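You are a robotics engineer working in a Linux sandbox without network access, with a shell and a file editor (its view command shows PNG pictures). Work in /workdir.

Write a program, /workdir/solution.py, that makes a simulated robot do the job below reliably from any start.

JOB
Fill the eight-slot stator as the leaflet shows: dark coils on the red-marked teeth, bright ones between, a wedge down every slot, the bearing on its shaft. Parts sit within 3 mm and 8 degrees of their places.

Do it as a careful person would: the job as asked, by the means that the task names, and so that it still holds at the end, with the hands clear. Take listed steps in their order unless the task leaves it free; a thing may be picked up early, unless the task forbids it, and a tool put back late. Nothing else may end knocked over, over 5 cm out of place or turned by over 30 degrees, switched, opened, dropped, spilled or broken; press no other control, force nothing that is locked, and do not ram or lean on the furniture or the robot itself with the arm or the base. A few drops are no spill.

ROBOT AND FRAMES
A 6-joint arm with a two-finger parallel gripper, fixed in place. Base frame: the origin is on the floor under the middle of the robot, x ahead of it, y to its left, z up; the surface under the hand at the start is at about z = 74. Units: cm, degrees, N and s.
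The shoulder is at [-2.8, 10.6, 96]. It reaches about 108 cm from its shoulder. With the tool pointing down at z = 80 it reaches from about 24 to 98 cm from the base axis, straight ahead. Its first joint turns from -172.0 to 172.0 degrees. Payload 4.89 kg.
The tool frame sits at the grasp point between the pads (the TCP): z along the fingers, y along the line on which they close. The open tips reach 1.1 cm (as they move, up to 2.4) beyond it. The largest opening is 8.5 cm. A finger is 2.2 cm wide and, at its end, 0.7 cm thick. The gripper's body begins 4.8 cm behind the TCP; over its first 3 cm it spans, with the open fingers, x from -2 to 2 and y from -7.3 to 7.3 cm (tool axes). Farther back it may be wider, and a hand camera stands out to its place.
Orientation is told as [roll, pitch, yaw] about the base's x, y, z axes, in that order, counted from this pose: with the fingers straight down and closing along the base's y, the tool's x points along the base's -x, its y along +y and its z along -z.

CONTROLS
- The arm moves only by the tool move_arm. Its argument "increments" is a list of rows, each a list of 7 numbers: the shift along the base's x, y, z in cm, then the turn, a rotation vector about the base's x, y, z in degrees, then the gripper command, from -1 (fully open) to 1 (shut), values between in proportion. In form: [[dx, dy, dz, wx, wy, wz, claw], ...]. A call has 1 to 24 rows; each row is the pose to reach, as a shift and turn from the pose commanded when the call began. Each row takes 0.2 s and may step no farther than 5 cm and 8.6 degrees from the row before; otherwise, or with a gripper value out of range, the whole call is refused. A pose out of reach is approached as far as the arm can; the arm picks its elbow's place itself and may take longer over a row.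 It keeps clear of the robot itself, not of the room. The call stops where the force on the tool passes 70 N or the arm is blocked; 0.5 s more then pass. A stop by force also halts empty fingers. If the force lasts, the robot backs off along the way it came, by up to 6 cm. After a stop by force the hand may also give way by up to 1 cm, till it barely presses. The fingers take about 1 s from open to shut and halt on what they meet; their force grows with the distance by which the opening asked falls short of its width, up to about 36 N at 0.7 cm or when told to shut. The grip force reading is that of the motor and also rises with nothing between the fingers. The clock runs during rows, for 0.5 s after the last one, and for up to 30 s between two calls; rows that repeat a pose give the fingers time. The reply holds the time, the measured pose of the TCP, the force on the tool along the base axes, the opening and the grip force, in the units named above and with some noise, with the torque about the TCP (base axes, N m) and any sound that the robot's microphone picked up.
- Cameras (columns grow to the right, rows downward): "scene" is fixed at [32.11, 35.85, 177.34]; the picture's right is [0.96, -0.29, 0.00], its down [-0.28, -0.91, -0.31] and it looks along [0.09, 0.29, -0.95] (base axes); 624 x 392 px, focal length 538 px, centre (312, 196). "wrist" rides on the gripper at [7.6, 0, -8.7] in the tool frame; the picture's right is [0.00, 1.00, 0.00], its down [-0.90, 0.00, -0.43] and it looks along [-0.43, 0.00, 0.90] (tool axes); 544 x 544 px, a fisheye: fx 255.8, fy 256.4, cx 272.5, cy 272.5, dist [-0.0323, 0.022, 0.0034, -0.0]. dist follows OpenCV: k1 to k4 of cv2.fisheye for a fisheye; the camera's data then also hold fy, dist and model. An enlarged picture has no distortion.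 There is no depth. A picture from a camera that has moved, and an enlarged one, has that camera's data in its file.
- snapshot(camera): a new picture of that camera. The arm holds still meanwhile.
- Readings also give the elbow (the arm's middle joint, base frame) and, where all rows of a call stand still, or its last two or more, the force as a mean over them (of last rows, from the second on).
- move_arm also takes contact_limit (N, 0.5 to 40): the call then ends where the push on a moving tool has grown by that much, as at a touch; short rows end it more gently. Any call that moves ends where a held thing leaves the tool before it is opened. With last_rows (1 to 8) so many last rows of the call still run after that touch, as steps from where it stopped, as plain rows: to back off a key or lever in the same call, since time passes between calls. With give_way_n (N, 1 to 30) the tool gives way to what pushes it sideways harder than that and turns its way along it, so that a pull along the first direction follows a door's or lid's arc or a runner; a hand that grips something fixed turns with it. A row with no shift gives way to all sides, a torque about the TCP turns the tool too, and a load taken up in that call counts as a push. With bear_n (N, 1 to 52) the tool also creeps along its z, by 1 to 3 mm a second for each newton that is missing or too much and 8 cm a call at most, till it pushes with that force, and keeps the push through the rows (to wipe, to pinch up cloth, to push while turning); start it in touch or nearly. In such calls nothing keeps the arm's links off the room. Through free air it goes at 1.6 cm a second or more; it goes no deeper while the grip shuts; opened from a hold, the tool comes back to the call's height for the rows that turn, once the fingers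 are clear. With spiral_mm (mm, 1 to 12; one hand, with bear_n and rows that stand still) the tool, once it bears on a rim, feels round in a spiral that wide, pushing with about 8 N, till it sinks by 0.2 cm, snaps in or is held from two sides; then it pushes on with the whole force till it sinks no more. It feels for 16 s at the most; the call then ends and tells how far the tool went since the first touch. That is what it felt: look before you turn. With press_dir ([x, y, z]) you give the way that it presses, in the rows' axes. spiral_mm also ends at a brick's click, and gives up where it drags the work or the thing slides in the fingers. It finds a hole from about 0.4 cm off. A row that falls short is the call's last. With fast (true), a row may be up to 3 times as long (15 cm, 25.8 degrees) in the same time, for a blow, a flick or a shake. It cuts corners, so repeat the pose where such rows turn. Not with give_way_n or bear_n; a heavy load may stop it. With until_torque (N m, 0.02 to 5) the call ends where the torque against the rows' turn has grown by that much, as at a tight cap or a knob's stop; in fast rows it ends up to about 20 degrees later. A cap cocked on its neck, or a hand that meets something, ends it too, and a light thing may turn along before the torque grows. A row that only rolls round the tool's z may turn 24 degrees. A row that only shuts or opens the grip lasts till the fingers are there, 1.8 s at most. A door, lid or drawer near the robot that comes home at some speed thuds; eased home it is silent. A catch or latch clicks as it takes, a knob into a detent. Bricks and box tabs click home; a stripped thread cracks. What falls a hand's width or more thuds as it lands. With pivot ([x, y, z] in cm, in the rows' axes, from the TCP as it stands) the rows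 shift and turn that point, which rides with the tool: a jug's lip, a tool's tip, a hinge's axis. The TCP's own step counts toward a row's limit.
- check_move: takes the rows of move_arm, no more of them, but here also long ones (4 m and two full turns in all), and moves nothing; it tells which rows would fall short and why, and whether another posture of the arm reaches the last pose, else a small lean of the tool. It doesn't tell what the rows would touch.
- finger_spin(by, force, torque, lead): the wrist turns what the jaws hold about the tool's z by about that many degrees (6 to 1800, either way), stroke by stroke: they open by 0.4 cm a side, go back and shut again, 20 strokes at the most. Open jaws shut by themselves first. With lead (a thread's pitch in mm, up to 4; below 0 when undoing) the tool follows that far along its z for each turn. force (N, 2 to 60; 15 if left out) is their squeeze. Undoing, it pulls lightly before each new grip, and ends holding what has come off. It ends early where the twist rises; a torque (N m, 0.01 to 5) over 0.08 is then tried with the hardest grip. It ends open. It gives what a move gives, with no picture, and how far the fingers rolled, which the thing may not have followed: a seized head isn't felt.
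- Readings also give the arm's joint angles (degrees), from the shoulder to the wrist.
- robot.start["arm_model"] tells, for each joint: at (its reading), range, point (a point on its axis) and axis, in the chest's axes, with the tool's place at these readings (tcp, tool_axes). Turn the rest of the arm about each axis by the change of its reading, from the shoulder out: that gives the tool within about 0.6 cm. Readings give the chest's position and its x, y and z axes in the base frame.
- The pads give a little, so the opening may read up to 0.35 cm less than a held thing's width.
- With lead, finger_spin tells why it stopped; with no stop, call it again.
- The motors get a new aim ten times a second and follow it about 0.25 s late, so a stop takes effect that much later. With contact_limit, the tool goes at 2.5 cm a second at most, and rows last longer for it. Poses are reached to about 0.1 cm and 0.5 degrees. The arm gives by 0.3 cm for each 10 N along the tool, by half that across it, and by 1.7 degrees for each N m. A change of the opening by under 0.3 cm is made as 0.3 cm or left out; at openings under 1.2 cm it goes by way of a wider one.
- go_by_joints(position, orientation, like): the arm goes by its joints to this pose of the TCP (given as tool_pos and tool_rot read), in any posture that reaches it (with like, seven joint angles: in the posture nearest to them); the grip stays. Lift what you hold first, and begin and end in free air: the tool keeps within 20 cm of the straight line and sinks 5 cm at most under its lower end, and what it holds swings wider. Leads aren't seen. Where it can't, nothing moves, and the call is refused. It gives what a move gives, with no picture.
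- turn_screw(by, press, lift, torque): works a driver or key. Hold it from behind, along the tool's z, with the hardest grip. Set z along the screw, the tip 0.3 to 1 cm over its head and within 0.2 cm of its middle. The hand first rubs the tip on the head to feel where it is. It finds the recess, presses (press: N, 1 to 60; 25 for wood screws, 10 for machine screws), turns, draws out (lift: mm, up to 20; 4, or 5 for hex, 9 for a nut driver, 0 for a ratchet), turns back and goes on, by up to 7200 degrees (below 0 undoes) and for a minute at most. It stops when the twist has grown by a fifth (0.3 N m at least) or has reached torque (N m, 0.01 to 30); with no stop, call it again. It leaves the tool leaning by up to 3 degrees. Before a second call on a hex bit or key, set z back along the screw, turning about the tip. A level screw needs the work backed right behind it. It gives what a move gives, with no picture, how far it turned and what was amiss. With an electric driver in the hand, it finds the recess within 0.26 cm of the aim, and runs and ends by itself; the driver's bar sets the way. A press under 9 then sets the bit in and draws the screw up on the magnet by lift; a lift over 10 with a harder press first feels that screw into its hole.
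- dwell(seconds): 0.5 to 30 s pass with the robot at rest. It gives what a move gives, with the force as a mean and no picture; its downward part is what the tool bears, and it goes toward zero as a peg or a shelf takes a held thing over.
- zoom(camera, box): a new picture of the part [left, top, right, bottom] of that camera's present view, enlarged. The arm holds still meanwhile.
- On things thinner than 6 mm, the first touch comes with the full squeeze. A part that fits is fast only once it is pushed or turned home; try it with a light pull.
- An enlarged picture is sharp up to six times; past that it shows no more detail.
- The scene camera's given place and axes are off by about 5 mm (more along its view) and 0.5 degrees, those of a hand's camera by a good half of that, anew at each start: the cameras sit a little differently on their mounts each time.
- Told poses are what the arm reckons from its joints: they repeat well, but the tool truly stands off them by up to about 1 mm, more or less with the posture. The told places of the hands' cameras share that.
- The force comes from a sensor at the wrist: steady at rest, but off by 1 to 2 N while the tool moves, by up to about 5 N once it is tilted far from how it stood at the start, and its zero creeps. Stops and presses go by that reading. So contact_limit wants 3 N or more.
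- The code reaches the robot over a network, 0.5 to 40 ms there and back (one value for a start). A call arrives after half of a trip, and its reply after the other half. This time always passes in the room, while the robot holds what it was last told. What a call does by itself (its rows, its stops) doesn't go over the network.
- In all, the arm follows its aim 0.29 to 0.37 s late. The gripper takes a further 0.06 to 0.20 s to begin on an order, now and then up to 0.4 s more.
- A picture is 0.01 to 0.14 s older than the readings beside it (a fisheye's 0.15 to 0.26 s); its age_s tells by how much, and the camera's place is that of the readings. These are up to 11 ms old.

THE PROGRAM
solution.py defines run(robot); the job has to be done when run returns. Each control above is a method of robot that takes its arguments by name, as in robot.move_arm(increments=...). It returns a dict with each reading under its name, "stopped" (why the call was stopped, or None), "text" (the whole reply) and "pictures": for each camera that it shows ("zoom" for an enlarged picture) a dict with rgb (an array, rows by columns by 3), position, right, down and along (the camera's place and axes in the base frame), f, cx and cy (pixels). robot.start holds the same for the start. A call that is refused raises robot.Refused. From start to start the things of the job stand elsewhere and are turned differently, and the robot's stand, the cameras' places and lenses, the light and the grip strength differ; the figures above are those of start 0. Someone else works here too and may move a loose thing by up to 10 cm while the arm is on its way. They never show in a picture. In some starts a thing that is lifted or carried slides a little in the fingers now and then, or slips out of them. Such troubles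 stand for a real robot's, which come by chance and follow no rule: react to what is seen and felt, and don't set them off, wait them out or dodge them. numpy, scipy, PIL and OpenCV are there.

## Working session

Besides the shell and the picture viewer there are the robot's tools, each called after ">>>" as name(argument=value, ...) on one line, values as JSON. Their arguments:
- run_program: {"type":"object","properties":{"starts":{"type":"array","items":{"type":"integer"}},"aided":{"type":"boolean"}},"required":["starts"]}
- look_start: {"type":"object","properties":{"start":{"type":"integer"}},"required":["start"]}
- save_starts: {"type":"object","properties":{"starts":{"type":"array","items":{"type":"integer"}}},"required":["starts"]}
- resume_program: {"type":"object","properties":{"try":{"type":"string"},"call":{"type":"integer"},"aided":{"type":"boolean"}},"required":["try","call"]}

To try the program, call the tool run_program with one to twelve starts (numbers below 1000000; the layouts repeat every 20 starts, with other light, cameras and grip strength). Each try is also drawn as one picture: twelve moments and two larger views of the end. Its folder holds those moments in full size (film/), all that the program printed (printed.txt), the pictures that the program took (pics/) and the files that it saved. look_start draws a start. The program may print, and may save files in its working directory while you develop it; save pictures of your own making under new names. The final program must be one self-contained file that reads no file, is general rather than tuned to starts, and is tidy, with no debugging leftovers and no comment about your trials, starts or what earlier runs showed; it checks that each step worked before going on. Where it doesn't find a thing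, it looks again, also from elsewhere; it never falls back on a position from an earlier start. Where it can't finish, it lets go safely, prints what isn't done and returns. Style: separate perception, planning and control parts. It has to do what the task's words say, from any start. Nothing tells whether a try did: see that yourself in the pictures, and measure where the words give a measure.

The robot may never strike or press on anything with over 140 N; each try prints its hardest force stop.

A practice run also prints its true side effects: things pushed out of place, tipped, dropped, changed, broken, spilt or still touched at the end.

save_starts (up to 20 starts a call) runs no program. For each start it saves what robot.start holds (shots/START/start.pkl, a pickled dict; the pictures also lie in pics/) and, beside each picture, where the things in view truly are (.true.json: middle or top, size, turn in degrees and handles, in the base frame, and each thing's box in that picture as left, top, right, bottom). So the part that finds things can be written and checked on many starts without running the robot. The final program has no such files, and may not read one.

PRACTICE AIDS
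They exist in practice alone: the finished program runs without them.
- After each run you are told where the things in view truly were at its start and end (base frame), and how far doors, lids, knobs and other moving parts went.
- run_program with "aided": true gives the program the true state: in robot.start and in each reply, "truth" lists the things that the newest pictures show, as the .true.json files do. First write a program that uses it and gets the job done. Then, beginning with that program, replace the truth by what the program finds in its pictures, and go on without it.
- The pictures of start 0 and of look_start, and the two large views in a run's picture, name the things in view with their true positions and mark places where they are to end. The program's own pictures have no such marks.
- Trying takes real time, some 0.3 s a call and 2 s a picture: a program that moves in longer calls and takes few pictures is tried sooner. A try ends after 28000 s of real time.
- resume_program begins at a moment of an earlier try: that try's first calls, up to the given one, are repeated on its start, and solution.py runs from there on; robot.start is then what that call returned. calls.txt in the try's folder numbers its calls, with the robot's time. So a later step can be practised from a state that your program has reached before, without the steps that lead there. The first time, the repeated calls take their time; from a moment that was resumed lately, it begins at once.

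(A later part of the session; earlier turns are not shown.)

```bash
            self.search(seat.kind, place(seat.pose))

    def finish(self, seat, out):
        """Pushes a part home until both touch and sight say that it is; False if it is gone."""
        for force in (5.0, 10.0, 18.0, 28.0):
            felt = out
            if seat.kind is not BEARING or out > self.HOME_TOLERANCE:
                felt = self.push_home(seat, out, force)
            out = felt
            if felt is None or seat.way[2]:
                seen = self.inspect(seat)
                if seen is None:
                    return False
                out = seen if felt is None or seen > felt + 0.3 else felt
            if out <= self.HOME_TOLERANCE:
                self.filled.add(seat.name)
                return True
        raise GiveUp(f'the {seat.kind.name} on {seat.name} does not go home')

    def push_home(self, seat, out, force):
        """Pushes with the shut tips, or grips the bearing; tells how far out it felt a stop."""
        hand, width = self.hand, 2 * BEARING_HALF[1]
        home = self.planner.pushing_pose(seat, hand.aim)
        start = shifted(home, max(out, 0.0) * seat.way)
        if seat.kind is BEARING:
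            hand.opening = width + SPARE
            self.hover(shifted(home, (seat.mouth + 1.5) * UP))
            hand.feel(start, 0.3)
            met = hand.grip(width) and hand.press(shifted(home, -1.2 * UP), force)
        else:
            hand.opening = 0.0
            start = shifted(start, 0.35 * seat.way)
            self.hover(shifted(start, 1.4 * UP))
            hand.move(start, step=1.0)
            met = (out > 0.3 and hand.press(shifted(home, 0.3 * seat.way), force)
                   or hand.press(shifted(home, -0.5 * seat.way), force, 0.12))
        felt = (place(hand.pose) - place(home)) @ seat.way
        note('felt', out=felt, met=bool(met))
        if seat.kind is BEARING:
            hand.open(width + SPARE)
        hand.move(shifted(hand.aim, 0.6 * seat.way), shifted(hand.aim, 0.6 * seat.way + 4 * UP),
                  step=1.0)
        return felt if met else None

    def hover(self, pose):
        """Goes to a pose just over the work: straight if it is near, else by way of higher up."""
        distance, angle = separation(self.hand.aim, pose)
        if distance > 6 or angle > 20:
            self.hand.shift(3 * UP)
            self.travel(shifted(pose, 3 * UP))
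        self.hand.move(pose, step=1.5, rest=2)

    # ---------------------------------------------------------------- checking

    def inspect(self, seat):
        """How far the part on a seat stands out, or None if two pairs of views show none there."""
        self.hand.opening = 6.0
        yaw = heading(self.hand.aim[:, 1]) - 90
        outward = seat.outward if seat.outward.any() else -frame(yaw=yaw)[:3, 0]
        over = frame(*place(seat.pose), yaw=heading(outward))
        for side in (2, -4):
            eyes = apply(over, [(0, -side, 19), (7, side, 19)])
            views = self.look_from(eyes, place(seat.pose) + 0.7 * seat.way, 4.5, yaw)
            out = measure_seating(views, seat)
            if out is not None:
                return out
        return None

    def review(self, kinds):
        """Checks from above that the parts still sit home, and mends what does not."""
        self.hand.opening = MAX_GAP
        views = [self.track_stator()]
        top = place(self.room.stator)
        if WEDGE in kinds[:1]:
            views += self.look_from([apply(self.room.bench, (-5, 5, 0)) - place(self.room.bench)
                                     + top + 21 * UP], top, 7.5)
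        for seat in list(self.seats.values()):
            if any(seat.kind is kind for kind in kinds):
                out = measure_seating(views, seat)
                if out is None or out > self.HOME_TOLERANCE:
                    out = self.inspect(seat)
                if out is None or out > self.HOME_TOLERANCE:
                    self.filled.discard(seat.name)
                    if out is not None:
                        self.finish(seat, out)
        for kind in kinds:
            self.fill(kind)

    def withdraw(self):
        """Lets go of what is held, at a touch, and takes the hand away from the work."""
        hand = self.hand
        try:
            if hand.held_width:
                hand.feel(shifted(hand.aim, (self.room.table - hand.aim[2, 3]) * UP), 0.3)
                hand.open(hand.held_width + SPARE)
        except Slipped:
            pass
        hand.shift(5 * UP, step=1.5)
        if self.room:
            hand.opening = MAX_GAP
            self.travel(self.planner.drawn_in(self.room.bench @ frame(-12, 0, 34)))


def run(robot):
    job = Job(robot)
    try:
        job.do()
    except (GiveUp, Slipped, robot.Refused) as reason:
        print(f'Stopped: {str(reason) or "a part slipped"}')
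    try:
        job.withdraw()
    except (GiveUp, robot.Refused) as reason:
        print(f'The hand could not withdraw: {reason}')
    missing = [f'{kind.name} on {seat.name}' for kind in KINDS for seat in job.open_seats(kind)]
    if missing or not job.seats:
        print('Not done:', ', '.join(missing) or 'the whole job')
    else:
        print('The stator is filled.')
E
python3 - <<'E'
def sub(p,a,b):
    s=open(p).read(); assert a in s,(p,a); open(p,'w').write(s.replace(a,b,1))
sub('src/e_planning.py','def entry_depth(plan):','''def load_of(plan):
    """The corners of the held part in the hand's frame."""
    return apply(plan.hold, plan.seat.kind.half * list(itertools.product((-1, 1), repeat=3)))


def entry_depth(plan):''')
sub('src/g_job.py','''        if WEDGE in kinds[:1]:
            views += self.look_from([apply(self.room.bench, (-5, 5, 0)) - place(self.room.bench)
                                     + top + 21 * UP], top, 7.5)
''','''        if kinds[0] is WEDGE:
            views += self.look_from([top + self.room.bench[:3, :3] @ (-5, 5, 21)], top, 7.5)
''')
sub('lg.py',"""    mount=inverse(frame(*s['tool_pos'],*s['tool_rot']))@st.pose
    v.hand=v.pose@inverse(mount); v.pose=v.pose@[e for e in L if e['tag']=='stator'][-1]['offset']; return v""",
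"""    e=[e for e in L if e['tag']=='stator'][-1]; mount=e.get('mount',inverse(frame(*s['tool_pos'],*s['tool_rot']))@st.pose)
    v.pose=shifted(v.pose,-e.get('bias',0*UP)); v.hand=v.pose@inverse(mount); v.pose=v.pose@e['offset']; return v""")
sub('src/z_dev.py',"if r['stopped'] or r.get('sound'):","if r['stopped'] or r.get('sound') or 'leant' in r['text']:")
sub('src/z_dev.py',"""    print('real', round(time.time() - t), 'calls', STATE['calls'], 'events', [(e['call'], e['tag'], str(e.get('stopped'))[11:30]) for e in LOG if e['tag'] in ('event','gone','lost','astray')][:10])""",
"""    print('real', round(time.time() - t), [(e['call'], e['tag']) for e in LOG if e['tag'] in ('gone','lost','astray') or 'leant' in e.get('text','') or e.get('slid')][:10])""")
sub('rep.py',"        elif t=='holdfit'","        elif t=='refit': line+=' |refit '+(f\"{f3(e['off'],(0,1,5))} s{e['s']:.2f}\" if e['s'] else 'none')\n        elif t=='holdfit'")
E
sh build.sh
cat > t7.py <<'E'
from lg import *
from kit import kit,start
import time
for s in range(20):
    st=start(s); S,K,yaw=kit(s); stator=frame(*S,yaw=yaw); room=Room(stator,stator@frame(z=-9.3)); arm=Arm(st)
    room.add_leaflet(room.bench@frame(19),25)
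    pl=Planner(arm,room,np.array([-7.6,0,8.6])); seats=seats_of(stator); t=time.time(); out=[]
    allp=[Part(DARK_COIL,stator@frame(u,v,-5.9),1) for u in (-1.5,5.5) for v in (16,21,26,31)]+[Part(WEDGE,stator@frame(u,-v,-6.5,yaw=90),1) for u in (-1.5,5.5) for v in (16,21,26,31)]+[Part(BEARING,stator@frame(15,-12.5,-7.5),1)]
    for i in (1,7,11,15,16):
        part=allp[i]; room.parts=allp[:i]+allp[i+1:]
        p=pl.next_move(part,[x for x in seats if x.kind is part.kind][2:3] or seats[-1:])
        out.append(p and (p.seat.name and p.seat.name[:2],round(tilt(p.grip.pose)),round(entry_depth(p)[0],1) if p.seat.name else 0))
    cal=[pl.reaches(pl.calibration_pose(a)) for a in Job.CALIBRATION]
    print(s,out,all(cal),round(time.time()-t,1))
E
python3 t7.py | sed 's/np.float64//g'
```

```text
0 [('to', 0, (1.4)), ('to', 0, (1.4)), ('sl', 0, (1.4)), ('sl', 0, (1.4)), ('th', 0, -0.5)] True 0.3
1 [('to', 0, (1.4)), ('to', 8, (1.6)), ('sl', 0, (1.4)), ('sl', 0, (1.4)), ('th', 0, -0.5)] True 0.5
2 [('to', 0, (1.4)), ('to', 16, (1.6)), ('sl', 0, (1.4)), ('sl', 0, (1.4)), ('th', 0, -0.5)] True 0.4
3 [('to', 0, (1.4)), ('to', 0, (1.4)), ('sl', 0, (1.4)), ('sl', 0, (1.4)), ('th', 0, -0.5)] True 0.3
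4 [('to', 0, (1.4)), ('to', 0, (1.4)), ('sl', 0, (1.4)), ('sl', 0, (1.4)), ('th', 0, -0.5)] True 0.3
5 [('to', 0, (1.4)), ('to', 0, (1.4)), ('sl', 0, (1.4)), ('sl', 0, (1.4)), ('th', 0, -0.5)] True 0.3
6 [('to', 0, (1.4)), ('to', 0, (1.4)), ('sl', 0, (1.4)), ('sl', 0, (1.4)), ('th', 0, -0.5)] True 0.3
7 [('to', 0, (1.4)), ('to', 0, (1.4)), ('sl', 0, (1.4)), ('sl', 0, (1.4)), ('th', 0, -0.5)] True 0.3
8 [('to', 0, (1.4)), ('to', 0, (1.4)), ('sl', 0, (1.4)), ('sl', 0, (1.4)), ('th', 0, -0.5)] True 0.3
9 [('to', 0, (1.4)), ('to', 0, (1.4)), ('sl', 0, (1.4)), ('sl', 0, (1.4)), ('th', 0, -0.5)] True 0.3
10 [('to', 0, (1.4)), ('to', 0, (1.4)), ('sl', 0, (1.4)), ('sl', 0, (1.4)), ('th', 0, -0.5)] True 0.4
11 [('to', 0, (1.4)), ('to', 0, (1.4)), ('sl', 0, (1.4)), ('sl', 0, (1.4)), ('th', 0, -0.5)] True 1.0
12 [('to', 0, (1.4)), ('to', 0, (1.4)), ('sl', 0, (1.4)), ('sl', 0, (1.4)), ('th', 0, -0.5)] True 0.4
13 [('to', 0, (1.4)), ('to', 24, (1.6)), ('sl', 0, (1.4)), ('sl', 0, (1.4)), ('th', 0, -0.5)] True 0.5
14 [('to', 0, (1.4)), ('to', 0, (1.4)), ('sl', 0, (1.4)), ('sl', 0, (1.4)), ('th', 0, -0.5)] True 0.4
15 [('to', 0, (1.4)), ('to', 0, (1.4)), ('sl', 0, (1.4)), ('sl', 0, (1.4)), ('th', 0, -0.5)] True 0.3
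16 [('to', 0, (1.4)), ('to', 0, (1.4)), ('sl', 0, (1.4)), ('sl', 0, (1.4)), ('th', 0, -0.5)] True 0.4
17 [('to', 0, (1.4)), ('to', 0, (1.4)), ('sl', 0, (1.4)), ('sl', 0, (1.4)), ('th', 0, -0.5)] True 0.5
18 [('to', 0, (1.4)), ('to', 8, (1.6)), ('sl', 0, (1.4)), ('sl', 0, (1.4)), ('th', 0, -0.5)] True 0.5
19 [('to', 0, (1.4)), ('to', 0, (1.4)), ('sl', 0, (1.4)), ('sl', 0, (1.4)), ('th', 0, -0.5)] True 0.5
```

```bash
cd /workdir && ls && wc -l src/* solution.py && ls hook.py resume.json 2>&1
```

```text
an1.py
an2.py
an3.py
an4.py
bak
build.sh
core.py
dbg.py
devlib.py
geo.py
kit.py
lg.py
main.py
mont.py
pics
rep.py
replay.py
runs
shots
solution.py
src
start0
survey.py
t1.py
t10.py
t11.py
t12.py
t13.py
t14.py
t15.py
t2.py
t3.py
t4.py
t5.py
t6.py
t7.py
t8.py
t9.py
x_ready.npy
x_stator.npy
   134 src/a_head.py
   171 src/b_shapes.py
   221 src/c_vision.py
   280 src/d_finding.py
   450 src/e_planning.py
   102 src/f_control.py
   507 src/g_job.py
    56 src/z_dev.py
  1921 solution.py
  3842 total
ls: cannot access 'hook.py': No such file or directory
ls: cannot access 'resume.json': No such file or directory
```

```bash
cd /workdir && cat src/a_head.py src/b_shapes.py src/c_vision.py
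```

```text
"""Fills the eight-slot stator: dark coils, bright coils, wedges, then the bearing.

Lengths are in cm, angles in degrees, forces in N. Poses are 4x4 matrices in the base frame.
The hand's frame has its origin at the TCP, y along the closing line and z from the finger
tips towards the wrist; the hand camera stands on its -x side.
"""
import functools
import itertools
from collections import namedtuple

import cv2
import numpy as np
from scipy.ndimage import map_coordinates
from scipy.optimize import least_squares
from scipy.spatial.transform import Rotation

# ======================================================================================
# Dimensions of the kit and of the hand
# ======================================================================================

TABLE_Z = 74.0
STATOR_HEIGHT = 9.3         # top of the teeth over the table
TRAY_FLOOR = 1.2            # foot of a part in its tray over the table
TRAY_TOP = 2.2
LEAFLET_HEIGHT = 28.0
LEAFLET_LEAN = 13.0

# The bench stands in a corner. Seen from the robot, the walls are this far from the stator.
BACK_WALL = 38.0
RIGHT_WALL = 55.0
WINDOW_SILL = 5.0           # juts out from the right wall, on the robot's side
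KIT_HALF_WIDTH = 40.0       # beyond that, clutter may lie on the bench

HUB_RADIUS = 3.4
LINER_END = 5.24
LINER_HALF_WIDTH = 0.82
TOOTH_TIP = 6.28
TOOTH_HEIGHT = 2.1
GROOVE_RADIUS = 5.43
SHAFT_TOP = 5.2
SHAFT_SHOULDER = 1.2

COIL_HALF = np.array([0.79, 1.315, 2.08])   # along the window's axis, across it, upright
COIL_WINDOW = np.array([0.878, 1.165])
WEDGE_HALF = np.array([1.9, 0.145, 1.6])    # width, thickness, height
WEDGE_HEAD = 1.1
WEDGE_BODY_HALF_WIDTH = 1.69
WEDGE_CHAMFER = 0.3
BEARING_HALF = np.array([1.75, 1.75, 0.55])

MAX_GAP = 8.5
PAD_HALF_WIDTH = 1.1
LINK_RADIUS = 7.5

UP = np.array([0.0, 0.0, 1.0])


# ======================================================================================
# Geometry
# ======================================================================================

def frame(x=0.0, y=0.0, z=0.0, roll=0.0, pitch=0.0, yaw=0.0):
    pose = np.eye(4)
    pose[:3, :3] = Rotation.from_euler('xyz', [roll, pitch, yaw], degrees=True).as_matrix()
    pose[:3, 3] = x, y, z
    return pose


def twist(step):
    """The pose for a shift and a rotation vector."""
    pose = np.eye(4)
    pose[:3, :3] = Rotation.from_rotvec(step[3:], degrees=True).as_matrix()
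    pose[:3, 3] = step[:3]
    return pose


def untwist(pose):
    return np.r_[pose[:3, 3], Rotation.from_matrix(pose[:3, :3]).as_rotvec(degrees=True)]


def inverse(pose):
    return np.linalg.inv(pose)


def apply(pose, points):
    return np.asarray(points, float) @ pose[:3, :3].T + pose[:3, 3]


def place(pose):
    return pose[:3, 3]


def shifted(pose, by):
    """The pose moved along the base's axes."""
    return frame(*by) @ pose


def blend(start, end, share):
    """The pose that share of the straight, shortest way from one pose to another."""
    return start @ twist(share * untwist(inverse(start) @ end))


def separation(a, b):
    """The distance and the angle between two poses."""
    step = untwist(inverse(a) @ b)
    return np.linalg.norm(step[:3]), np.linalg.norm(step[3:])


def between(start, end, step, turn):
    """Poses on the straight way to `end`, at most `step` cm and `turn` degrees apart."""
    distance, angle = separation(start, end)
    count = max(1, int(np.ceil(max(distance / step, angle / turn))))
    return [blend(start, end, (k + 1) / count) for k in range(count)]


def heading(vector):
    return np.degrees(np.arctan2(vector[1], vector[0]))


def wrap(angle):
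    return (angle + 180.0) % 360.0 - 180.0


def unit(vectors):
    return vectors / (np.linalg.norm(vectors, axis=-1, keepdims=True) + 1e-12)


def tilt(pose):
    return np.degrees(np.arccos(np.clip(pose[2, 2], -1, 1)))


def level_distance(a, b):
    return np.linalg.norm((np.asarray(a) - b)[..., :2], axis=-1)


# ======================================================================================
# Perception: what the things look like
# ======================================================================================

# Each edge is looked for in a mix of log R, G and B that is higher on its inner side.
COPPER, WHITE, RED, RED_TAPE, BAMBOO, SEAL, CREASE = range(7)
CHANNELS = np.array([[0.7, 0.0, -0.7], [0.0, 0.0, 0.7], [0.8, -0.8, 0.0], [1.2, -0.4, 0.0],
                     [-0.4, 1.8, -0.4], [-0.33, -0.33, -0.33], [0.7, 0.7, 0.7]], np.float32)

Edges = namedtuple('Edges', 'point tangent outward channel')


def select(edges, keep):
    return Edges(*(field[keep] for field in edges))


def join(parts):
    return Edges(*(np.concatenate(fields) for fields in zip(*parts)))


def along_outline(corners, spacing):
    """Evenly spaced points and tangents on a closed polygon."""
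    sides = np.roll(corners, -1, axis=0) - corners
    lengths = np.linalg.norm(sides, axis=1)
    ends = np.cumsum(lengths)
    at = np.arange(spacing / 2, ends[-1], spacing)
    side = np.searchsorted(ends, at)
    share = 1 - (ends[side] - at) / lengths[side]
    return corners[side] + share[:, None] * sides[side], unit(sides[side])


class Shape:
    """A thing's edges: the outlines of its convex solids and the marks on its faces."""

    def __init__(self, spacing, inset=0.0):
        self.spacing, self.inset = spacing, inset
        self.solids = []
        self.marks = []
        self.facing = np.zeros((0, 4))

    def add_solid(self, points, channel):
        self.solids.append((np.array(points, float), channel))

    def add_mark(self, points, tangents, outward, channel, normal, min_facing=0.25):
        """A mark shows where the cosine between its normal and the sight line is enough."""
        count = len(points)
        tangents, outward = (np.broadcast_to(v, (count, 3)) for v in (tangents, outward))
        self.marks.append(Edges(points, tangents, outward, np.full(count, channel)))
        self.facing = np.vstack([self.facing, np.tile([*normal, min_facing], (count, 1))])

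    def add_line(self, start, end, outward, channel, normal, count=None, min_facing=0.25):
        start, end = np.array(start, float), np.array(end, float)
        count = count or max(2, round(np.linalg.norm(end - start) / self.spacing))
        points = start + np.outer((np.arange(count) + 0.5) / count, end - start)
        self.add_mark(points, unit(end - start), outward, channel, normal, min_facing)

    def add_circle(self, centre, radius, channel, inner_side=1, normal=UP):
        turn = np.linspace(0, 2 * np.pi, max(12, round(6.3 * radius / self.spacing)), False)
        radial = np.c_[np.cos(turn), np.sin(turn), 0 * turn]
        self.add_mark(centre + radius * radial, np.cross(UP, radial), inner_side * radial,
                      channel, normal)

    def add_patch(self, pose, x0, x1, half_width, channel):
        """A rectangle that faces up."""
        def line(a, b, outward):
            a, b = np.array(a), np.array(b)
            ends = apply(pose, [a + 0.1 * (b - a), b - 0.1 * (b - a)])
            self.add_line(*ends, pose[:3, :3] @ outward, channel, UP)
        for x, side in ((x0, -1), (x1, 1)):
            line((x, -half_width, 0), (x, half_width, 0), (side, 0, 0))
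            line((x0, side * half_width, 0), (x1, side * half_width, 0), (0, side, 0))

    def edges(self, eye):
        """The edges that show from a point given in the thing's frame."""
        found = []
        if self.marks:
            marks = join(self.marks)
            facing = (unit(eye - marks.point) * self.facing[:, :3]).sum(1)
            found.append(select(marks, facing > self.facing[:, 3]))
        sight = -unit(eye)
        right = unit(np.cross(sight, [0.31, 0.57, 0.76]))
        axes = np.array([right, np.cross(sight, right), sight])

        def flatten(points):
            seen = (points - eye) @ axes.T
            return (100 * seen[:, :2] / seen[:, 2:]).astype(np.float32)

        hulls = [solid[cv2.convexHull(flatten(solid), returnPoints=False).ravel()]
                 for solid, _ in self.solids]
        for hull, (solid, channel) in zip(hulls, self.solids):
            points, tangents = along_outline(hull, self.spacing)
            outward = unit(np.cross(tangents, points - eye))
            outward *= np.sign((outward * (points - solid.mean(0))).sum(1))[:, None]
            keep = np.ones(len(points), bool)
            for other in (flatten(h) for h in hulls if h is not hull):
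                keep &= [cv2.pointPolygonTest(other, tuple(p.tolist()), False) < 0
                         for p in flatten(points + 0.03 * outward)]
            found.append(select(Edges(points, tangents, outward,
                                      np.full(len(points), channel)), keep))
        return join(found)


def mirrored(points):
    """The points with all their mirror images in x and y."""
    return [np.multiply(p, (sx, sy, 1)) for p in points for sx in (-1, 1) for sy in (-1, 1)]


def stator_shape(liners=True, red_marks=True):
    """Origin on the axis, level with the top of the teeth; x along a red-marked tooth."""
    shape = Shape(0.3)
    for tooth in range(8):
        pose = frame(yaw=45 * tooth)
        if liners:
            shape.add_patch(pose, HUB_RADIUS, LINER_END, LINER_HALF_WIDTH, WHITE)
        if red_marks and tooth % 2 == 0:
            shape.add_patch(pose, 5.902, 6.215, 0.606, RED)
            shape.add_circle(apply(pose, (2.744, 0, 0)), 0.476, RED)
    return shape


def coil_shape(tape):
    """Origin in the middle of the window, x along the window's axis."""
    shape = Shape(0.15, inset=0.2)
    half, corner, fillet = COIL_HALF, 0.68, 0.22
    quarter = np.radians(np.linspace(0, 90, 7))
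    body = []
    for a, b, side in itertools.product(quarter, quarter, (-1, 1)):
        radius = corner - fillet + fillet * np.cos(b)
        body.append((half[0] - fillet + fillet * np.sin(b), half[1] - corner + radius * np.cos(a),
                     side * (half[2] - corner + radius * np.sin(a))))
    shape.add_solid(mirrored(body), COPPER)
    face, top = half[0] + 0.025, half[2] + 0.02
    wide, high = COIL_WINDOW
    for end, side in itertools.product((-1, 1), repeat=2):
        shape.add_line((-0.45, 0.2 * side, top * end), (0.45, 0.2 * side, top * end),
                       (0, side, 0), tape, (0, 0, end))
        shape.add_line((face * side, -0.16, 2.065 * end), (face * side, 0.16, 2.065 * end),
                       (side, 0, 0), tape, (0.6 * -side, 0, 0.8 * end), 5, 0.75)
        shape.add_line((face * side, -0.16, high * end), (face * side, 0.16, high * end),
                       (0, 0, -end), tape, (side, 0, 0), 5)
        for edge in (-1, 1):
            ends = [(face * side, 0.235 * edge, z * end) for z in (1.3, 1.75)]
            shape.add_line(*ends, (0, edge, 0), tape, (side, 0, 0))
        shape.add_line((0.5 * side, wide * end, -1.0), (0.5 * side, wide * end, 1.0),
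                       (0, -end, 0), COPPER, (side, 0, 0), min_facing=0.9)
    return shape


def wedge_shape():
    """Origin in the middle of the wedge, y across its thickness, the broad head up."""
    shape = Shape(0.1, inset=0.14)
    width, thick, top = WEDGE_HALF
    body, shoulder = WEDGE_BODY_HALF_WIDTH, top - WEDGE_HEAD
    shape.add_solid(mirrored([(width, thick, top), (width, thick, shoulder)]), BAMBOO)
    shape.add_solid(mirrored([(body, thick, shoulder), (body, thick, WEDGE_CHAMFER - top),
                              (body - WEDGE_CHAMFER, thick, -top)]), BAMBOO)
    for side in (-1, 1):
        shape.add_line((width * side, -0.09, top), (width * side, 0.09, top), (side, 0, 0),
                       CREASE, (side, 0, 0), 3)
    return shape


def bearing_shape():
    """Origin in the middle of the bearing; its mark is the dark seal between the steel rings."""
    shape = Shape(0.2, inset=0.2)
    top = BEARING_HALF[2] * UP
    shape.add_circle(top, 1.46, SEAL)
    shape.add_circle(top, 1.06, SEAL, inner_side=-1)
    return shape


# ======================================================================================
# Perception: pictures, searching and fitting
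# ======================================================================================

Fit = namedtuple('Fit', 'pose support')
Match = namedtuple('Match', 'edges pixel normal found')


class View:
    """A picture with the pose and lens of its camera (x right, y down, z along the sight)."""

    def __init__(self, rgb, pose, focal, centre, distortion=None):
        self.rgb, self.pose = rgb, pose
        self.focal, self.centre, self.distortion = np.array(focal), np.array(centre), distortion
        self.hand = None

    @classmethod
    def of(cls, picture):
        pose = np.eye(4)
        axes = np.column_stack([picture[key] for key in ('right', 'down', 'along')])
        pose[:3, :3] = Rotation.from_matrix(axes).as_matrix()
        pose[:3, 3] = picture['position']
        return cls(picture['rgb'], pose, (picture['f'], picture.get('fy', picture['f'])),
                   (picture['cx'], picture['cy']),
                   picture['dist'] if picture.get('model') == 'fisheye' else None)

    def project(self, points, pose=None):
        pose = self.pose if pose is None else pose
        seen = (np.asarray(points, float) - place(pose)) @ pose[:3, :3]
        flat, depth = seen[..., :2], seen[..., 2:]
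        if self.distortion is None:
            return self.centre + self.focal * flat / np.maximum(depth, 1e-3)
        angle = np.arctan2(np.linalg.norm(flat, axis=-1, keepdims=True), depth)
        bent = angle * (1 + sum(k * angle ** (2 * i + 2) for i, k in enumerate(self.distortion)))
        return self.centre + self.focal * bent * unit(flat)

    def shows(self, pixels, margin=0):
        size = np.array(self.rgb.shape[1::-1])
        return ((pixels >= margin) & (pixels <= size - 1 - margin)).all(-1)

    def colours(self, pixels):
        rows_columns = [pixels[..., 1], pixels[..., 0]]
        return np.stack([map_coordinates(self.rgb[..., c], rows_columns, np.float32, 1, 'nearest')
                         for c in range(3)], -1)

    def plan(self, centre, half, scale):
        """The picture redrawn as seen straight down, at `scale` pixels a cm at centre's height."""
        middle = round(half * scale)
        steps = np.arange(-middle, middle + 1) / scale
        x, y = np.meshgrid(steps, -steps)
        pixels = self.project(np.dstack([x, y, 0 * x]) + centre).astype(np.float32)
        eye = place(self.pose)
        excess = self.focal[0] / np.linalg.norm(eye - centre) / scale
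        source = cv2.GaussianBlur(self.rgb, (0, 0), 0.4 * excess) if excess > 1.5 else self.rgb
        rgb = cv2.remap(source, pixels, None, cv2.INTER_LINEAR)
        offset = (eye - centre)[:2] * (scale, -scale)
        return View(rgb, frame(*eye, roll=180), [scale * (eye[2] - centre[2])] * 2, middle + offset)

    def ground(self, pixels, z):
        """The points at height z that the pixels of an undistorted picture show."""
        flat = (np.asarray(pixels) - self.centre) / self.focal
        rays = np.concatenate([flat, np.ones_like(flat[..., :1])], -1) @ self.pose[:3, :3].T
        return place(self.pose) + rays * (z - self.pose[2, 3]) / rays[..., 2:]


def log_colour(rgb):
    return np.log(rgb.astype(np.float32) + 10)


def visible_edges(view, shape, pose, floor):
    """A thing's edges above the height `floor`, with their pixels and outward normals."""
    edges = shape.edges(apply(inverse(pose), place(view.pose)))
    edges = select(edges, apply(pose, edges.point)[:, 2] > floor)
    pixel, ahead, out = (view.project(apply(pose, edges.point + 0.01 * step))
                         for step in (0, edges.tangent, edges.outward))
    normal = unit((ahead - pixel)[:, ::-1] * (1, -1))
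    normal *= np.sign((normal * (out - pixel)).sum(1))[:, None]
    return edges, pixel, normal


def direction_weights(normal):
    """Weights that keep one long straight edge from outvoting the short ones across it."""
    alike = (normal @ normal.T) ** 8
    weights = alike.sum(1) ** -0.7
    return weights / max(weights.sum(), 1e-9)


def match_edges(view, shape, pose, reach, floor):
    """Looks for each edge within `reach` cm across its expected place."""
    edges, pixel, normal = visible_edges(view, shape, pose, floor)
    scale = view.focal[0] / np.linalg.norm(place(pose) - place(view.pose))
    span = max(reach * scale, 2.0) + 2.5
    inside = view.shows(pixel, span)
    edges, pixel, normal = select(edges, inside), pixel[inside], normal[inside]
    steps = np.arange(-round(2 * span), round(2 * span) + 1) / 2
    line = pixel[:, None] + steps[:, None] * normal[:, None]
    sideways = normal[:, None, ::-1] * (1, -1)
    profile = sum(view.colours(line + k * sideways) for k in (-1.5, 0, 1.5)) / 3
    level = np.einsum('nsc,nc->ns', log_colour(profile), CHANNELS[edges.channel])
    drop = level[:, :-6] - level[:, 6:]
    drop = np.where(edges.channel[:, None] == CREASE, np.abs(drop), drop)
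    steps, rows = steps[3:-3], np.arange(len(pixel))
    peak = (drop * (1 - 0.4 * (steps / span) ** 2)).argmax(1)
    found = (drop[rows, peak] > 0.1) & (peak > 0) & (peak < len(steps) - 1)
    change = np.linalg.norm(profile[:, 2:-4] - profile[:, 4:-2], axis=2)
    change *= np.abs(steps - steps[peak, None]) <= 2
    change = np.maximum(change - 0.5 * change.max(1, keepdims=True), 0)
    offset = (change @ steps) / (change.sum(1) + 1e-9)
    return Match(edges, pixel + offset[:, None] * normal, normal, found)


def misfit(view, match, pose, camera=None):
    """How many pixels each edge lies off the place where it was found."""
    pixel = view.project(apply(pose, match.edges.point), camera)
    return ((pixel - match.pixel) * match.normal).sum(1)


def support(view, shape, pose, floor=-np.inf, tolerance=0.04):
    """The share of a thing's edges that the picture bears out."""
    match = match_edges(view, shape, pose, 1.5 * tolerance, floor)
    if len(match.found) < 12:
        return 0.0
    scale = view.focal[0] / np.linalg.norm(place(pose) - place(view.pose))
    close = np.abs(misfit(view, match, pose)) < max(tolerance * scale, 1.0)
    return float(direction_weights(match.normal) @ (match.found & close))


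def tint(view, shape, pose, channel, floor=-np.inf):
    """The logarithms of red over green and of green over blue just inside some edges."""
    edges, _, _ = visible_edges(view, shape, pose, floor)
    edges = select(edges, edges.channel == channel)
    inside = view.project(apply(pose, edges.point - shape.inset * edges.outward))
    if not len(inside):
        return np.full(2, np.nan)
    return np.median(-np.diff(log_colour(view.colours(inside))), axis=0)


def fit(views, shape, guess, spread, floor=-np.inf, reaches=(0.3, 0.2, 0.12, 0.06, 0.04)):
    """Refines a pose; `spread` tells how far it may be off along and about its own axes."""
    spread = np.array(spread, float)
    step = np.zeros(6)
    probes = np.diag([1e-3, 1e-3, 1e-3, 1e-2, 1e-2, 1e-2])
    for reach in reaches:
        matches = [match_edges(view, shape, guess @ twist(step), reach, floor) for view in views]
        if sum(match.found.sum() for match in matches) < 8:
            return Fit(guess, 0.0)
        shares = np.concatenate([direction_weights(m.normal) * m.found for m in matches])
        width = np.concatenate([
            np.full(len(m.found), max(0.6, 0.25 * reach * view.focal[0]
                                      / np.linalg.norm(place(guess) - place(view.pose))))
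            for view, m in zip(views, matches)])

        def errors(at):
            pose = guess @ twist(at)
            return np.concatenate([misfit(v, m, pose) for v, m in zip(views, matches)])

        error = errors(step)
        slope = np.column_stack([(errors(step + p) - error) / p.max() for p in probes]) * spread
        scaled = start = step / spread
        for _ in range(6):
            left = error + slope @ (scaled - start)
            weighted = slope.T * (30 * shares / (width ** 2 + left ** 2))
            scaled = scaled - np.linalg.solve(weighted @ slope + np.eye(6), weighted @ left + scaled)
        step = scaled * spread
    pose = guess @ twist(step)
    if len(views) == 1:
        return Fit(pose, support(views[0], shape, pose, floor))
    # The arm stands up to a millimetre off its told pose, so each view gets that much slack.
    slack = (0.04, 0.04, 0.04, 0.2, 0.2, 0.2)
    return Fit(pose, np.mean([fit([v], shape, pose, slack, floor, (0.1, 0.05))[1] for v in views]))


def edge_responses(rgb, channel):
    """For each of 16 directions, how clearly the channel falls that way near each pixel."""
    level = cv2.GaussianBlur(log_colour(rgb) @ CHANNELS[channel], (0, 0), 0.7)
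    gx, gy = (cv2.Sobel(level, -1, dx, 1 - dx) / 8 for dx in (1, 0))
    known = cv2.erode(rgb.max(2), np.ones((5, 5), np.uint8)) > 0
    responses = []
    for turn in np.arange(16) * np.pi / 8:
        c, s = np.float32(np.cos(turn)), np.float32(np.sin(turn))
        fall = -(c * gx + s * gy) - 1.2 * np.abs(c * gy - s * gx)
        response = np.clip(fall / 0.08, 0, 1) * known
        responses.append(0.5 * response + 0.5 * cv2.dilate(response, np.ones((3, 3), np.uint8)))
    return responses


def spot(view, shape, attitudes, centre, half, scale, floor=-np.inf, least=0.4, apart=1.5):
    """Searches a level square for a thing in any of the attitudes; the best places come first."""
    border = round(7 * scale)
    plan = view.plan(centre, half + 7, scale)
    size = plan.rgb.shape[0] - 2 * border
    tile = round(9 * scale) if shape.solids else size
    best = np.zeros((size, size), np.float32)
    which = np.zeros((size, size), int)
    responses = {}
    for top, left in itertools.product(range(0, size, tile), repeat=2):
        area = np.s_[top:top + tile, left:left + tile]
        rows, columns = best[area].shape
        if not plan.rgb[border:, border:][area].any():
            continue
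        middle = np.array([left + columns / 2, top + rows / 2]) + border
        for index, attitude in enumerate(attitudes):
            pose = shifted(attitude, plan.ground(middle, centre[2]))
            edges, pixel, normal = visible_edges(plan, shape, pose, floor)
            corner = np.rint(np.clip(pixel - middle, -border, border)).astype(int) + border
            way = np.rint(np.arctan2(normal[:, 1], normal[:, 0]) * 8 / np.pi).astype(int) % 16
            score = np.zeros((rows, columns), np.float32)
            for (x, y), channel, k, weight in zip(corner + (left, top), edges.channel, way,
                                                  direction_weights(normal)):
                if channel not in responses:
                    responses[channel] = edge_responses(plan.rgb, channel)
                score += np.float32(weight) * responses[channel][k][y:y + rows, x:x + columns]
            which[area][score > best[area]] = index
            np.maximum(best[area], score, out=best[area])
    window = np.ones((2 * round(apart * scale) + 1,) * 2, np.uint8)
    peaks = np.argwhere((best >= cv2.dilate(best, window)) & (best > least))
    found = [Fit(shifted(attitudes[which[y, x]], plan.ground((x + border, y + border), centre[2])),
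                 float(best[y, x])) for y, x in peaks]
    return sorted(found, key=lambda f: -f.support)
```

```bash
cd /workdir && cat src/d_finding.py
```

```text
# ======================================================================================
# Perception: the stator and the parts
# ======================================================================================

# A stance is a way to lie: the direction in the part that points up, the turn after which it
# looks the same, and how far it may be tilted from that. `alike` are the part's symmetries.
Stance = namedtuple('Stance', 'up period play')
Kind = namedtuple('Kind', 'name shape half tints rests leans alike')
Part = namedtuple('Part', 'kind pose support')


def leaning_stances(wanted, count=80):
    """Stances spread evenly over the wanted upward directions."""
    z = 1 - (2 * np.arange(count) + 1) / count
    around = np.arange(count) * np.pi * (3 - np.sqrt(5))
    ups = np.c_[np.sqrt(1 - z * z) * np.cos(around), np.sqrt(1 - z * z) * np.sin(around), z]
    return [Stance(up, 360, 12.0) for up in ups if wanted(*up)]


def coil_kind(name, tape, tints):
    return Kind(name, coil_shape(tape), COIL_HALF, tints,
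                [Stance(up, 180, 0.3) for up in np.eye(3)[[2, 0, 1]]],
                leaning_stances(lambda x, y, z: x > -0.1 and z > -0.1),
                [frame(roll=roll, yaw=yaw) for roll in (0, 180) for yaw in (0, 180)])


# Tints: for a kind of edge, the ranges of log(red / green) and log(green / blue) inside it.
DARK_COIL = coil_kind('dark coil', RED_TAPE,
                      {COPPER: ((0.45, 1.6), (-0.1, 1.0)), RED_TAPE: ((0.65, 2.0), (-0.4, 0.6))})
BRIGHT_COIL = coil_kind('bright coil', WHITE,
                        {COPPER: ((0.25, 0.85), (0.3, 1.3)), WHITE: ((-0.2, 0.4), (-0.2, 0.5))})
WEDGE = Kind('wedge', wedge_shape(), WEDGE_HALF, {BAMBOO: ((-0.1, 0.35), (0.15, 0.8))},
             [Stance(UP, 180, 0.3), Stance((0, 1, 0), 360, 0.3)],
             leaning_stances(lambda x, y, z: y > -0.1), [frame(yaw=0), frame(yaw=180)])
BEARING = Kind('bearing', bearing_shape(), BEARING_HALF, {SEAL: ((-0.3, 0.3), (-0.3, 0.3))},
               [Stance(UP, 1, 4.0)], [Stance((0, side, 1), 360, 12.0) for side in (0.35, 0.8, 1.7)],
               [frame(yaw=yaw) for yaw in range(0, 360, 45)])
KINDS = (DARK_COIL, BRIGHT_COIL, WEDGE, BEARING)
STATOR = stator_shape()
LINERS = stator_shape(red_marks=False)
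RED_MARKS = stator_shape(liners=False)


def best_of(fits):
    return max(fits, key=lambda found: found.support, default=None)


def spot_stator(views):
    """The stator's rough pose from wide pictures, or None."""
    attitudes = [frame(yaw=yaw) for yaw in range(0, 45, 5)]
    centre = np.array([50.0, 30.0, TABLE_Z + STATOR_HEIGHT])
    return best_of(found for view in views
                   for found in spot(view, LINERS, attitudes, centre, 65, 4, least=0.5, apart=8))


def fit_stator(view, near):
    """The stator's pose in one close picture, with x along a red tooth, or None."""
    attitudes = [frame(yaw=yaw) for yaw in range(0, 90, 3)]
    rough = best_of(spot(view, STATOR, attitudes, near, 3.5, 8, least=0.3))
    if rough is None:
        return None
    found = best_of(fit([view], STATOR, rough.pose @ frame(yaw=yaw), (1, 1, 1, 2, 2, 3),
                        reaches=(0.5, 0.3, 0.2, 0.1, 0.05)) for yaw in (0, 45))
    return found if found.support > 0.5 else None


def refit_stator(view, last, within):
    """The stator's pose from its red marks, at most `within` cm from the last one, or None."""
    attitudes = [frame(yaw=heading(last[:, 0]) + turn) for turn in range(-42, 45, 3)]
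    rough = best_of(spot(view, RED_MARKS, attitudes, place(last), within, 8, least=0.3))
    found = rough and fit([view], RED_MARKS, rough.pose, (0.5, 0.5, 1e-3, 1e-3, 1e-3, 3.0))
    note('refit', off=found and inverse(last) @ found.pose, s=found and found.support)
    return found.pose if found and found.support > 0.35 else None


def calibrate(views, fits):
    """The stator's pose and the camera's offset on its mount that agree with all the views."""
    matches = [match_edges(view, STATOR, found.pose, 0.06, -np.inf)
               for view, found in zip(views, fits)]

    def errors(values):
        stator, offset = fits[0].pose @ twist(values[:6]), twist(values[6:])
        slant = np.degrees(stator[2, :2]) / 0.05
        misfits = []
        for view, found, match in zip(views, fits, matches):
            quarters = round(heading((inverse(stator) @ found.pose)[:, 0]) / 90)
            pose = stator @ frame(yaw=90 * quarters)
            misfits.append(misfit(view, match, pose, view.pose @ offset)[match.found])
        return np.concatenate([*misfits, slant, values[6:]])

    values = least_squares(errors, np.zeros(12)).x
    solved = least_squares(errors, values, loss='soft_l1', f_scale=0.7)
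    stator = fits[0].pose @ twist(solved.x[:6])
    level = frame(*place(stator), yaw=heading(stator[:, 0]))
    return level, twist(solved.x[6:]), float(np.median(np.abs(solved.fun)))


def find_leaflet(view, middle):
    """The foot of the leaflet near a point on the table: its frame, x away, and half its width."""
    scale = 2
    plan = view.plan(middle, 36, scale)
    red, _, blue = np.moveaxis(log_colour(plan.rgb), 2, 0)
    points = plan.ground(np.dstack(np.meshgrid(*map(np.arange, blue.shape))), middle[2]) - middle
    usual = np.median(blue[np.linalg.norm(points, axis=2) < 17])
    pale = (blue > usual + 0.5) & (red - blue < 0.33) & (np.linalg.norm(points, axis=2) > 11)
    pale = cv2.morphologyEx(pale.astype(np.uint8), cv2.MORPH_CLOSE, np.ones((3, 3), np.uint8))
    count, labels, stats, _ = cv2.connectedComponentsWithStats(pale)
    areas = stats[1:, cv2.CC_STAT_AREA] / scale ** 2
    if count < 2 or areas.max() < 40:
        return None
    points = points[labels == 1 + areas.argmax()]
    foot = max((frame(yaw=yaw) for yaw in range(0, 360, 2)),
               key=lambda turn: (points @ turn[:3, 0]).min())
    away, along, _ = (points @ foot[:3, :3]).T
    return (shifted(foot, middle) @ frame(away.min(), (along.max() + along.min()) / 2),
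            np.ptp(along) / 2 + 2)


def attitude_of(stance):
    attitude = np.eye(4)
    attitude[:3, :3] = Rotation.align_vectors([UP], [stance.up])[0].as_matrix()
    return attitude


def half_height(kind, pose):
    up = np.abs(pose[2, :3])
    if kind is BEARING:
        up = np.array([np.hypot(*up[:2]), 0.0, up[2]])
    return up @ kind.half


def foot_of(part):
    return place(part.pose) - half_height(part.kind, part.pose) * UP


def pocket_top(foot, height):
    """Up to where a part of that half height may be hidden in a tray."""
    return foot[2] + TRAY_TOP - TRAY_FLOOR if height > 1.5 else -np.inf


def find_parts(views, kind, stances, foot, half, scale, least):
    """The parts resting near `foot` on which two views agree; the surest come first."""
    parts, shape = [], kind.shape
    for stance in stances:
        attitude = attitude_of(stance)
        height = half_height(kind, attitude)
        floor = pocket_top(foot, height)
        spread = np.r_[0.5, 0.5, 0.5, np.maximum(8 * np.abs(attitude[2, :3]), stance.play)]
        attitudes = [frame(yaw=yaw) @ attitude for yaw in range(0, stance.period, 10)]
        hints = spot(views[0], shape, attitudes, foot + height * UP, half, scale, floor)
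        for hint in hints[:max(1, round(0.6 * half))]:
            if half > 5:
                hint = best_of(spot(views[0], shape, attitudes, place(hint.pose), 0.8, 16, floor, 0))
            sight = place(views[0].pose) - place(hint.pose)
            guess = max((shifted(hint.pose, sight / sight[2] * rise)
                         for rise in np.arange(-1.6, 1.9, 0.2)),
                        key=lambda pose: support(views[1], shape, pose, floor, 0.12))
            found = fit(views, shape, guess, spread, floor)
            if found.support >= least and tints_suit(views[0], kind, found.pose, floor):
                parts.append(Part(kind, *found))
    return distinct(parts)


def tints_suit(view, kind, pose, floor=-np.inf):
    return all(low <= value <= high for channel, ranges in kind.tints.items()
               for value, (low, high) in zip(tint(view, kind.shape, pose, channel, floor), ranges))


def apart(thing, others, distance=2.0):
    return all(np.linalg.norm(place(thing.pose) - place(other.pose)) > distance for other in others)


def distinct(parts):
    """The parts without those that are only weaker readings of another."""
    kept = []
    for part in sorted(parts, key=lambda p: -p.support):
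        if apart(part, kept):
            kept.append(part)
    return kept


def measure_part(views, hint):
    """The part near a hint from two close views, resting plainly, askew or leaning, or None."""
    def better(best, other, margin):
        return other if other and (best is None or other.support > best.support + margin) else best

    kind, foot = hint.kind, foot_of(hint)
    best = best_of(find_parts(views, kind, kind.rests, foot, 2.0, 16, 0.4))
    if best:
        floor = pocket_top(foot_of(best), half_height(kind, best.pose))
        askew = fit(views, kind.shape, best.pose, (0.4, 0.4, 0.4, 6.0, 6.0, 6.0), floor)
        best = better(best, Part(kind, *askew), 0.06)
    if best is None or best.support < 0.75:
        best = better(best, best_of(find_parts(views, kind, kind.leans, foot, 2.0, 12, 0.5)), 0.08)
    return best


def measure_hold(view, kind, hold):
    """How a part sits in the fingers, and whether it has slid or swung between them."""
    def refine(guess, slide, swing):
        axes = np.abs(guess[:3, :3].T)
        spread = np.r_[axes @ (slide, 0.05, slide), axes @ (0.5, swing, 0.5)]
        return fit([view], kind.shape, view.hand @ guess, spread, reaches=(0.2, 0.12, 0.06, 0.04))

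    sight = unit(place(hold) - place(inverse(view.hand) @ view.pose))
    across = np.cross(sight, (0, 1, 0))
    unmoved = shifted(hold, -place(hold))
    trials = [frame(*(place(hold) + side * across + depth * sight), pitch=swing) @ unmoved
              for side in np.arange(-1.4, 1.5, 0.2) for depth in (-0.4, 0.3, 1.0)
              for swing in range(-28, 29, 7)]
    trials.sort(key=lambda trial: -support(view, kind.shape, view.hand @ trial, tolerance=0.1))
    kept = refine(hold, 0.06, 4.0 if kind is BEARING else 1.5)
    moved = best_of(refine(trial, 0.4, 6.0) for trial in trials[:4])
    slid = moved.support > max(kept.support + 0.12, 0.4)
    best = moved if slid else kept
    note('holdfit', kept=Fit(inverse(view.hand) @ kept.pose, kept.support), moved=Fit(inverse(view.hand) @ moved.pose, moved.support))
    return (inverse(view.hand) @ best.pose if best.support > 0.3 else hold), slid


def measure_seating(views, seat):
    """How far the part on a seat stands out from it, or None if no such part is there."""
    kind = seat.kind
    if kind is WEDGE:
        floor, spread, farthest, sag = 0.55, (0.25, 0.1, 0.3, 2.0, 2.0, 2.0), 2.2, 0.0
    elif kind is BEARING:
        floor, spread, farthest, sag = -1.0, (0.06, 0.06, 0.3, 1.0, 1.0, 3.0), 4.1, 0.0
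    else:
        floor, spread, farthest, sag = 1.1, (0.3, 0.05, 0.05, 1.5, 1.5, 3.0), 2.1, 0.1
    floor += seat.pose[2, 3]
    best = best_of(fit(views, kind.shape, shifted(seat.pose, out * seat.way - sag * UP), spread, floor)
                   for out in np.arange(0, farthest, 0.4))
    note('seating', seat=seat.name, kind=kind.name, at=seat.pose, off=inverse(seat.pose) @ best.pose, s=best.support)
    if best.support < 0.45 or not tints_suit(views[0], kind, best.pose, floor):
        return None
    corners = mirrored([kind.half * (1, 0.8, 1)]) if kind.half is COIL_HALF else [0 * UP]
    return (apply(best.pose, corners) @ seat.way).max() - (apply(seat.pose, corners) @ seat.way).max()


class Eyes:
    """Takes pictures and keeps the hand camera's calibration."""

    def __init__(self, robot, hand):
        self.robot, self.hand = robot, hand
        self.first = [View.of(picture) for picture in robot.start['pictures'].values()]
        self.lens = View.of(robot.start['pictures']['wrist'])
        self.mount = inverse(hand.pose) @ self.lens.pose
        self.offset, self.bias = np.eye(4), np.zeros(3)
        self.readings = []

    def own(self, picture):
        view = View.of(picture)
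        self.readings.append((self.hand.pose, place(view.pose) - place(self.hand.pose)))
        told = shifted(view.pose, -self.bias)
        view.hand, view.pose = told @ inverse(self.mount), told @ self.offset
        return view

    def align(self):
        """Finds by how much the camera's told places stand off the hand's told poses."""
        terms = np.vstack([np.c_[hand[:3, :3], np.eye(3, 2)] for hand, _ in self.readings])
        told = np.concatenate([camera for _, camera in self.readings])
        solved = np.linalg.lstsq(terms, told, rcond=None)[0]
        self.mount[:3, 3], self.bias[:2] = solved[:3], solved[3:]

    def wide(self):
        return self.own(self.robot.snapshot(camera='wrist')['pictures']['wrist'])

    def scene(self):
        return View.of(self.robot.snapshot(camera='scene')['pictures']['scene'])

    def close(self, point, radius):
        """An enlarged picture of the surroundings of a point."""
        camera = self.hand.pose @ self.mount @ self.offset
        middle = self.lens.project(point, camera)
        half = self.lens.focal[0] * np.arctan2(radius, np.linalg.norm(point - place(camera)))
        size = self.lens.rgb.shape[0]
        middle = np.clip(middle, half, size - half)
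        box = [int(round(edge)) for edge in np.r_[middle - half, middle + half]]
        return self.own(self.robot.zoom(camera='wrist', box=box)['pictures']['zoom'])
```

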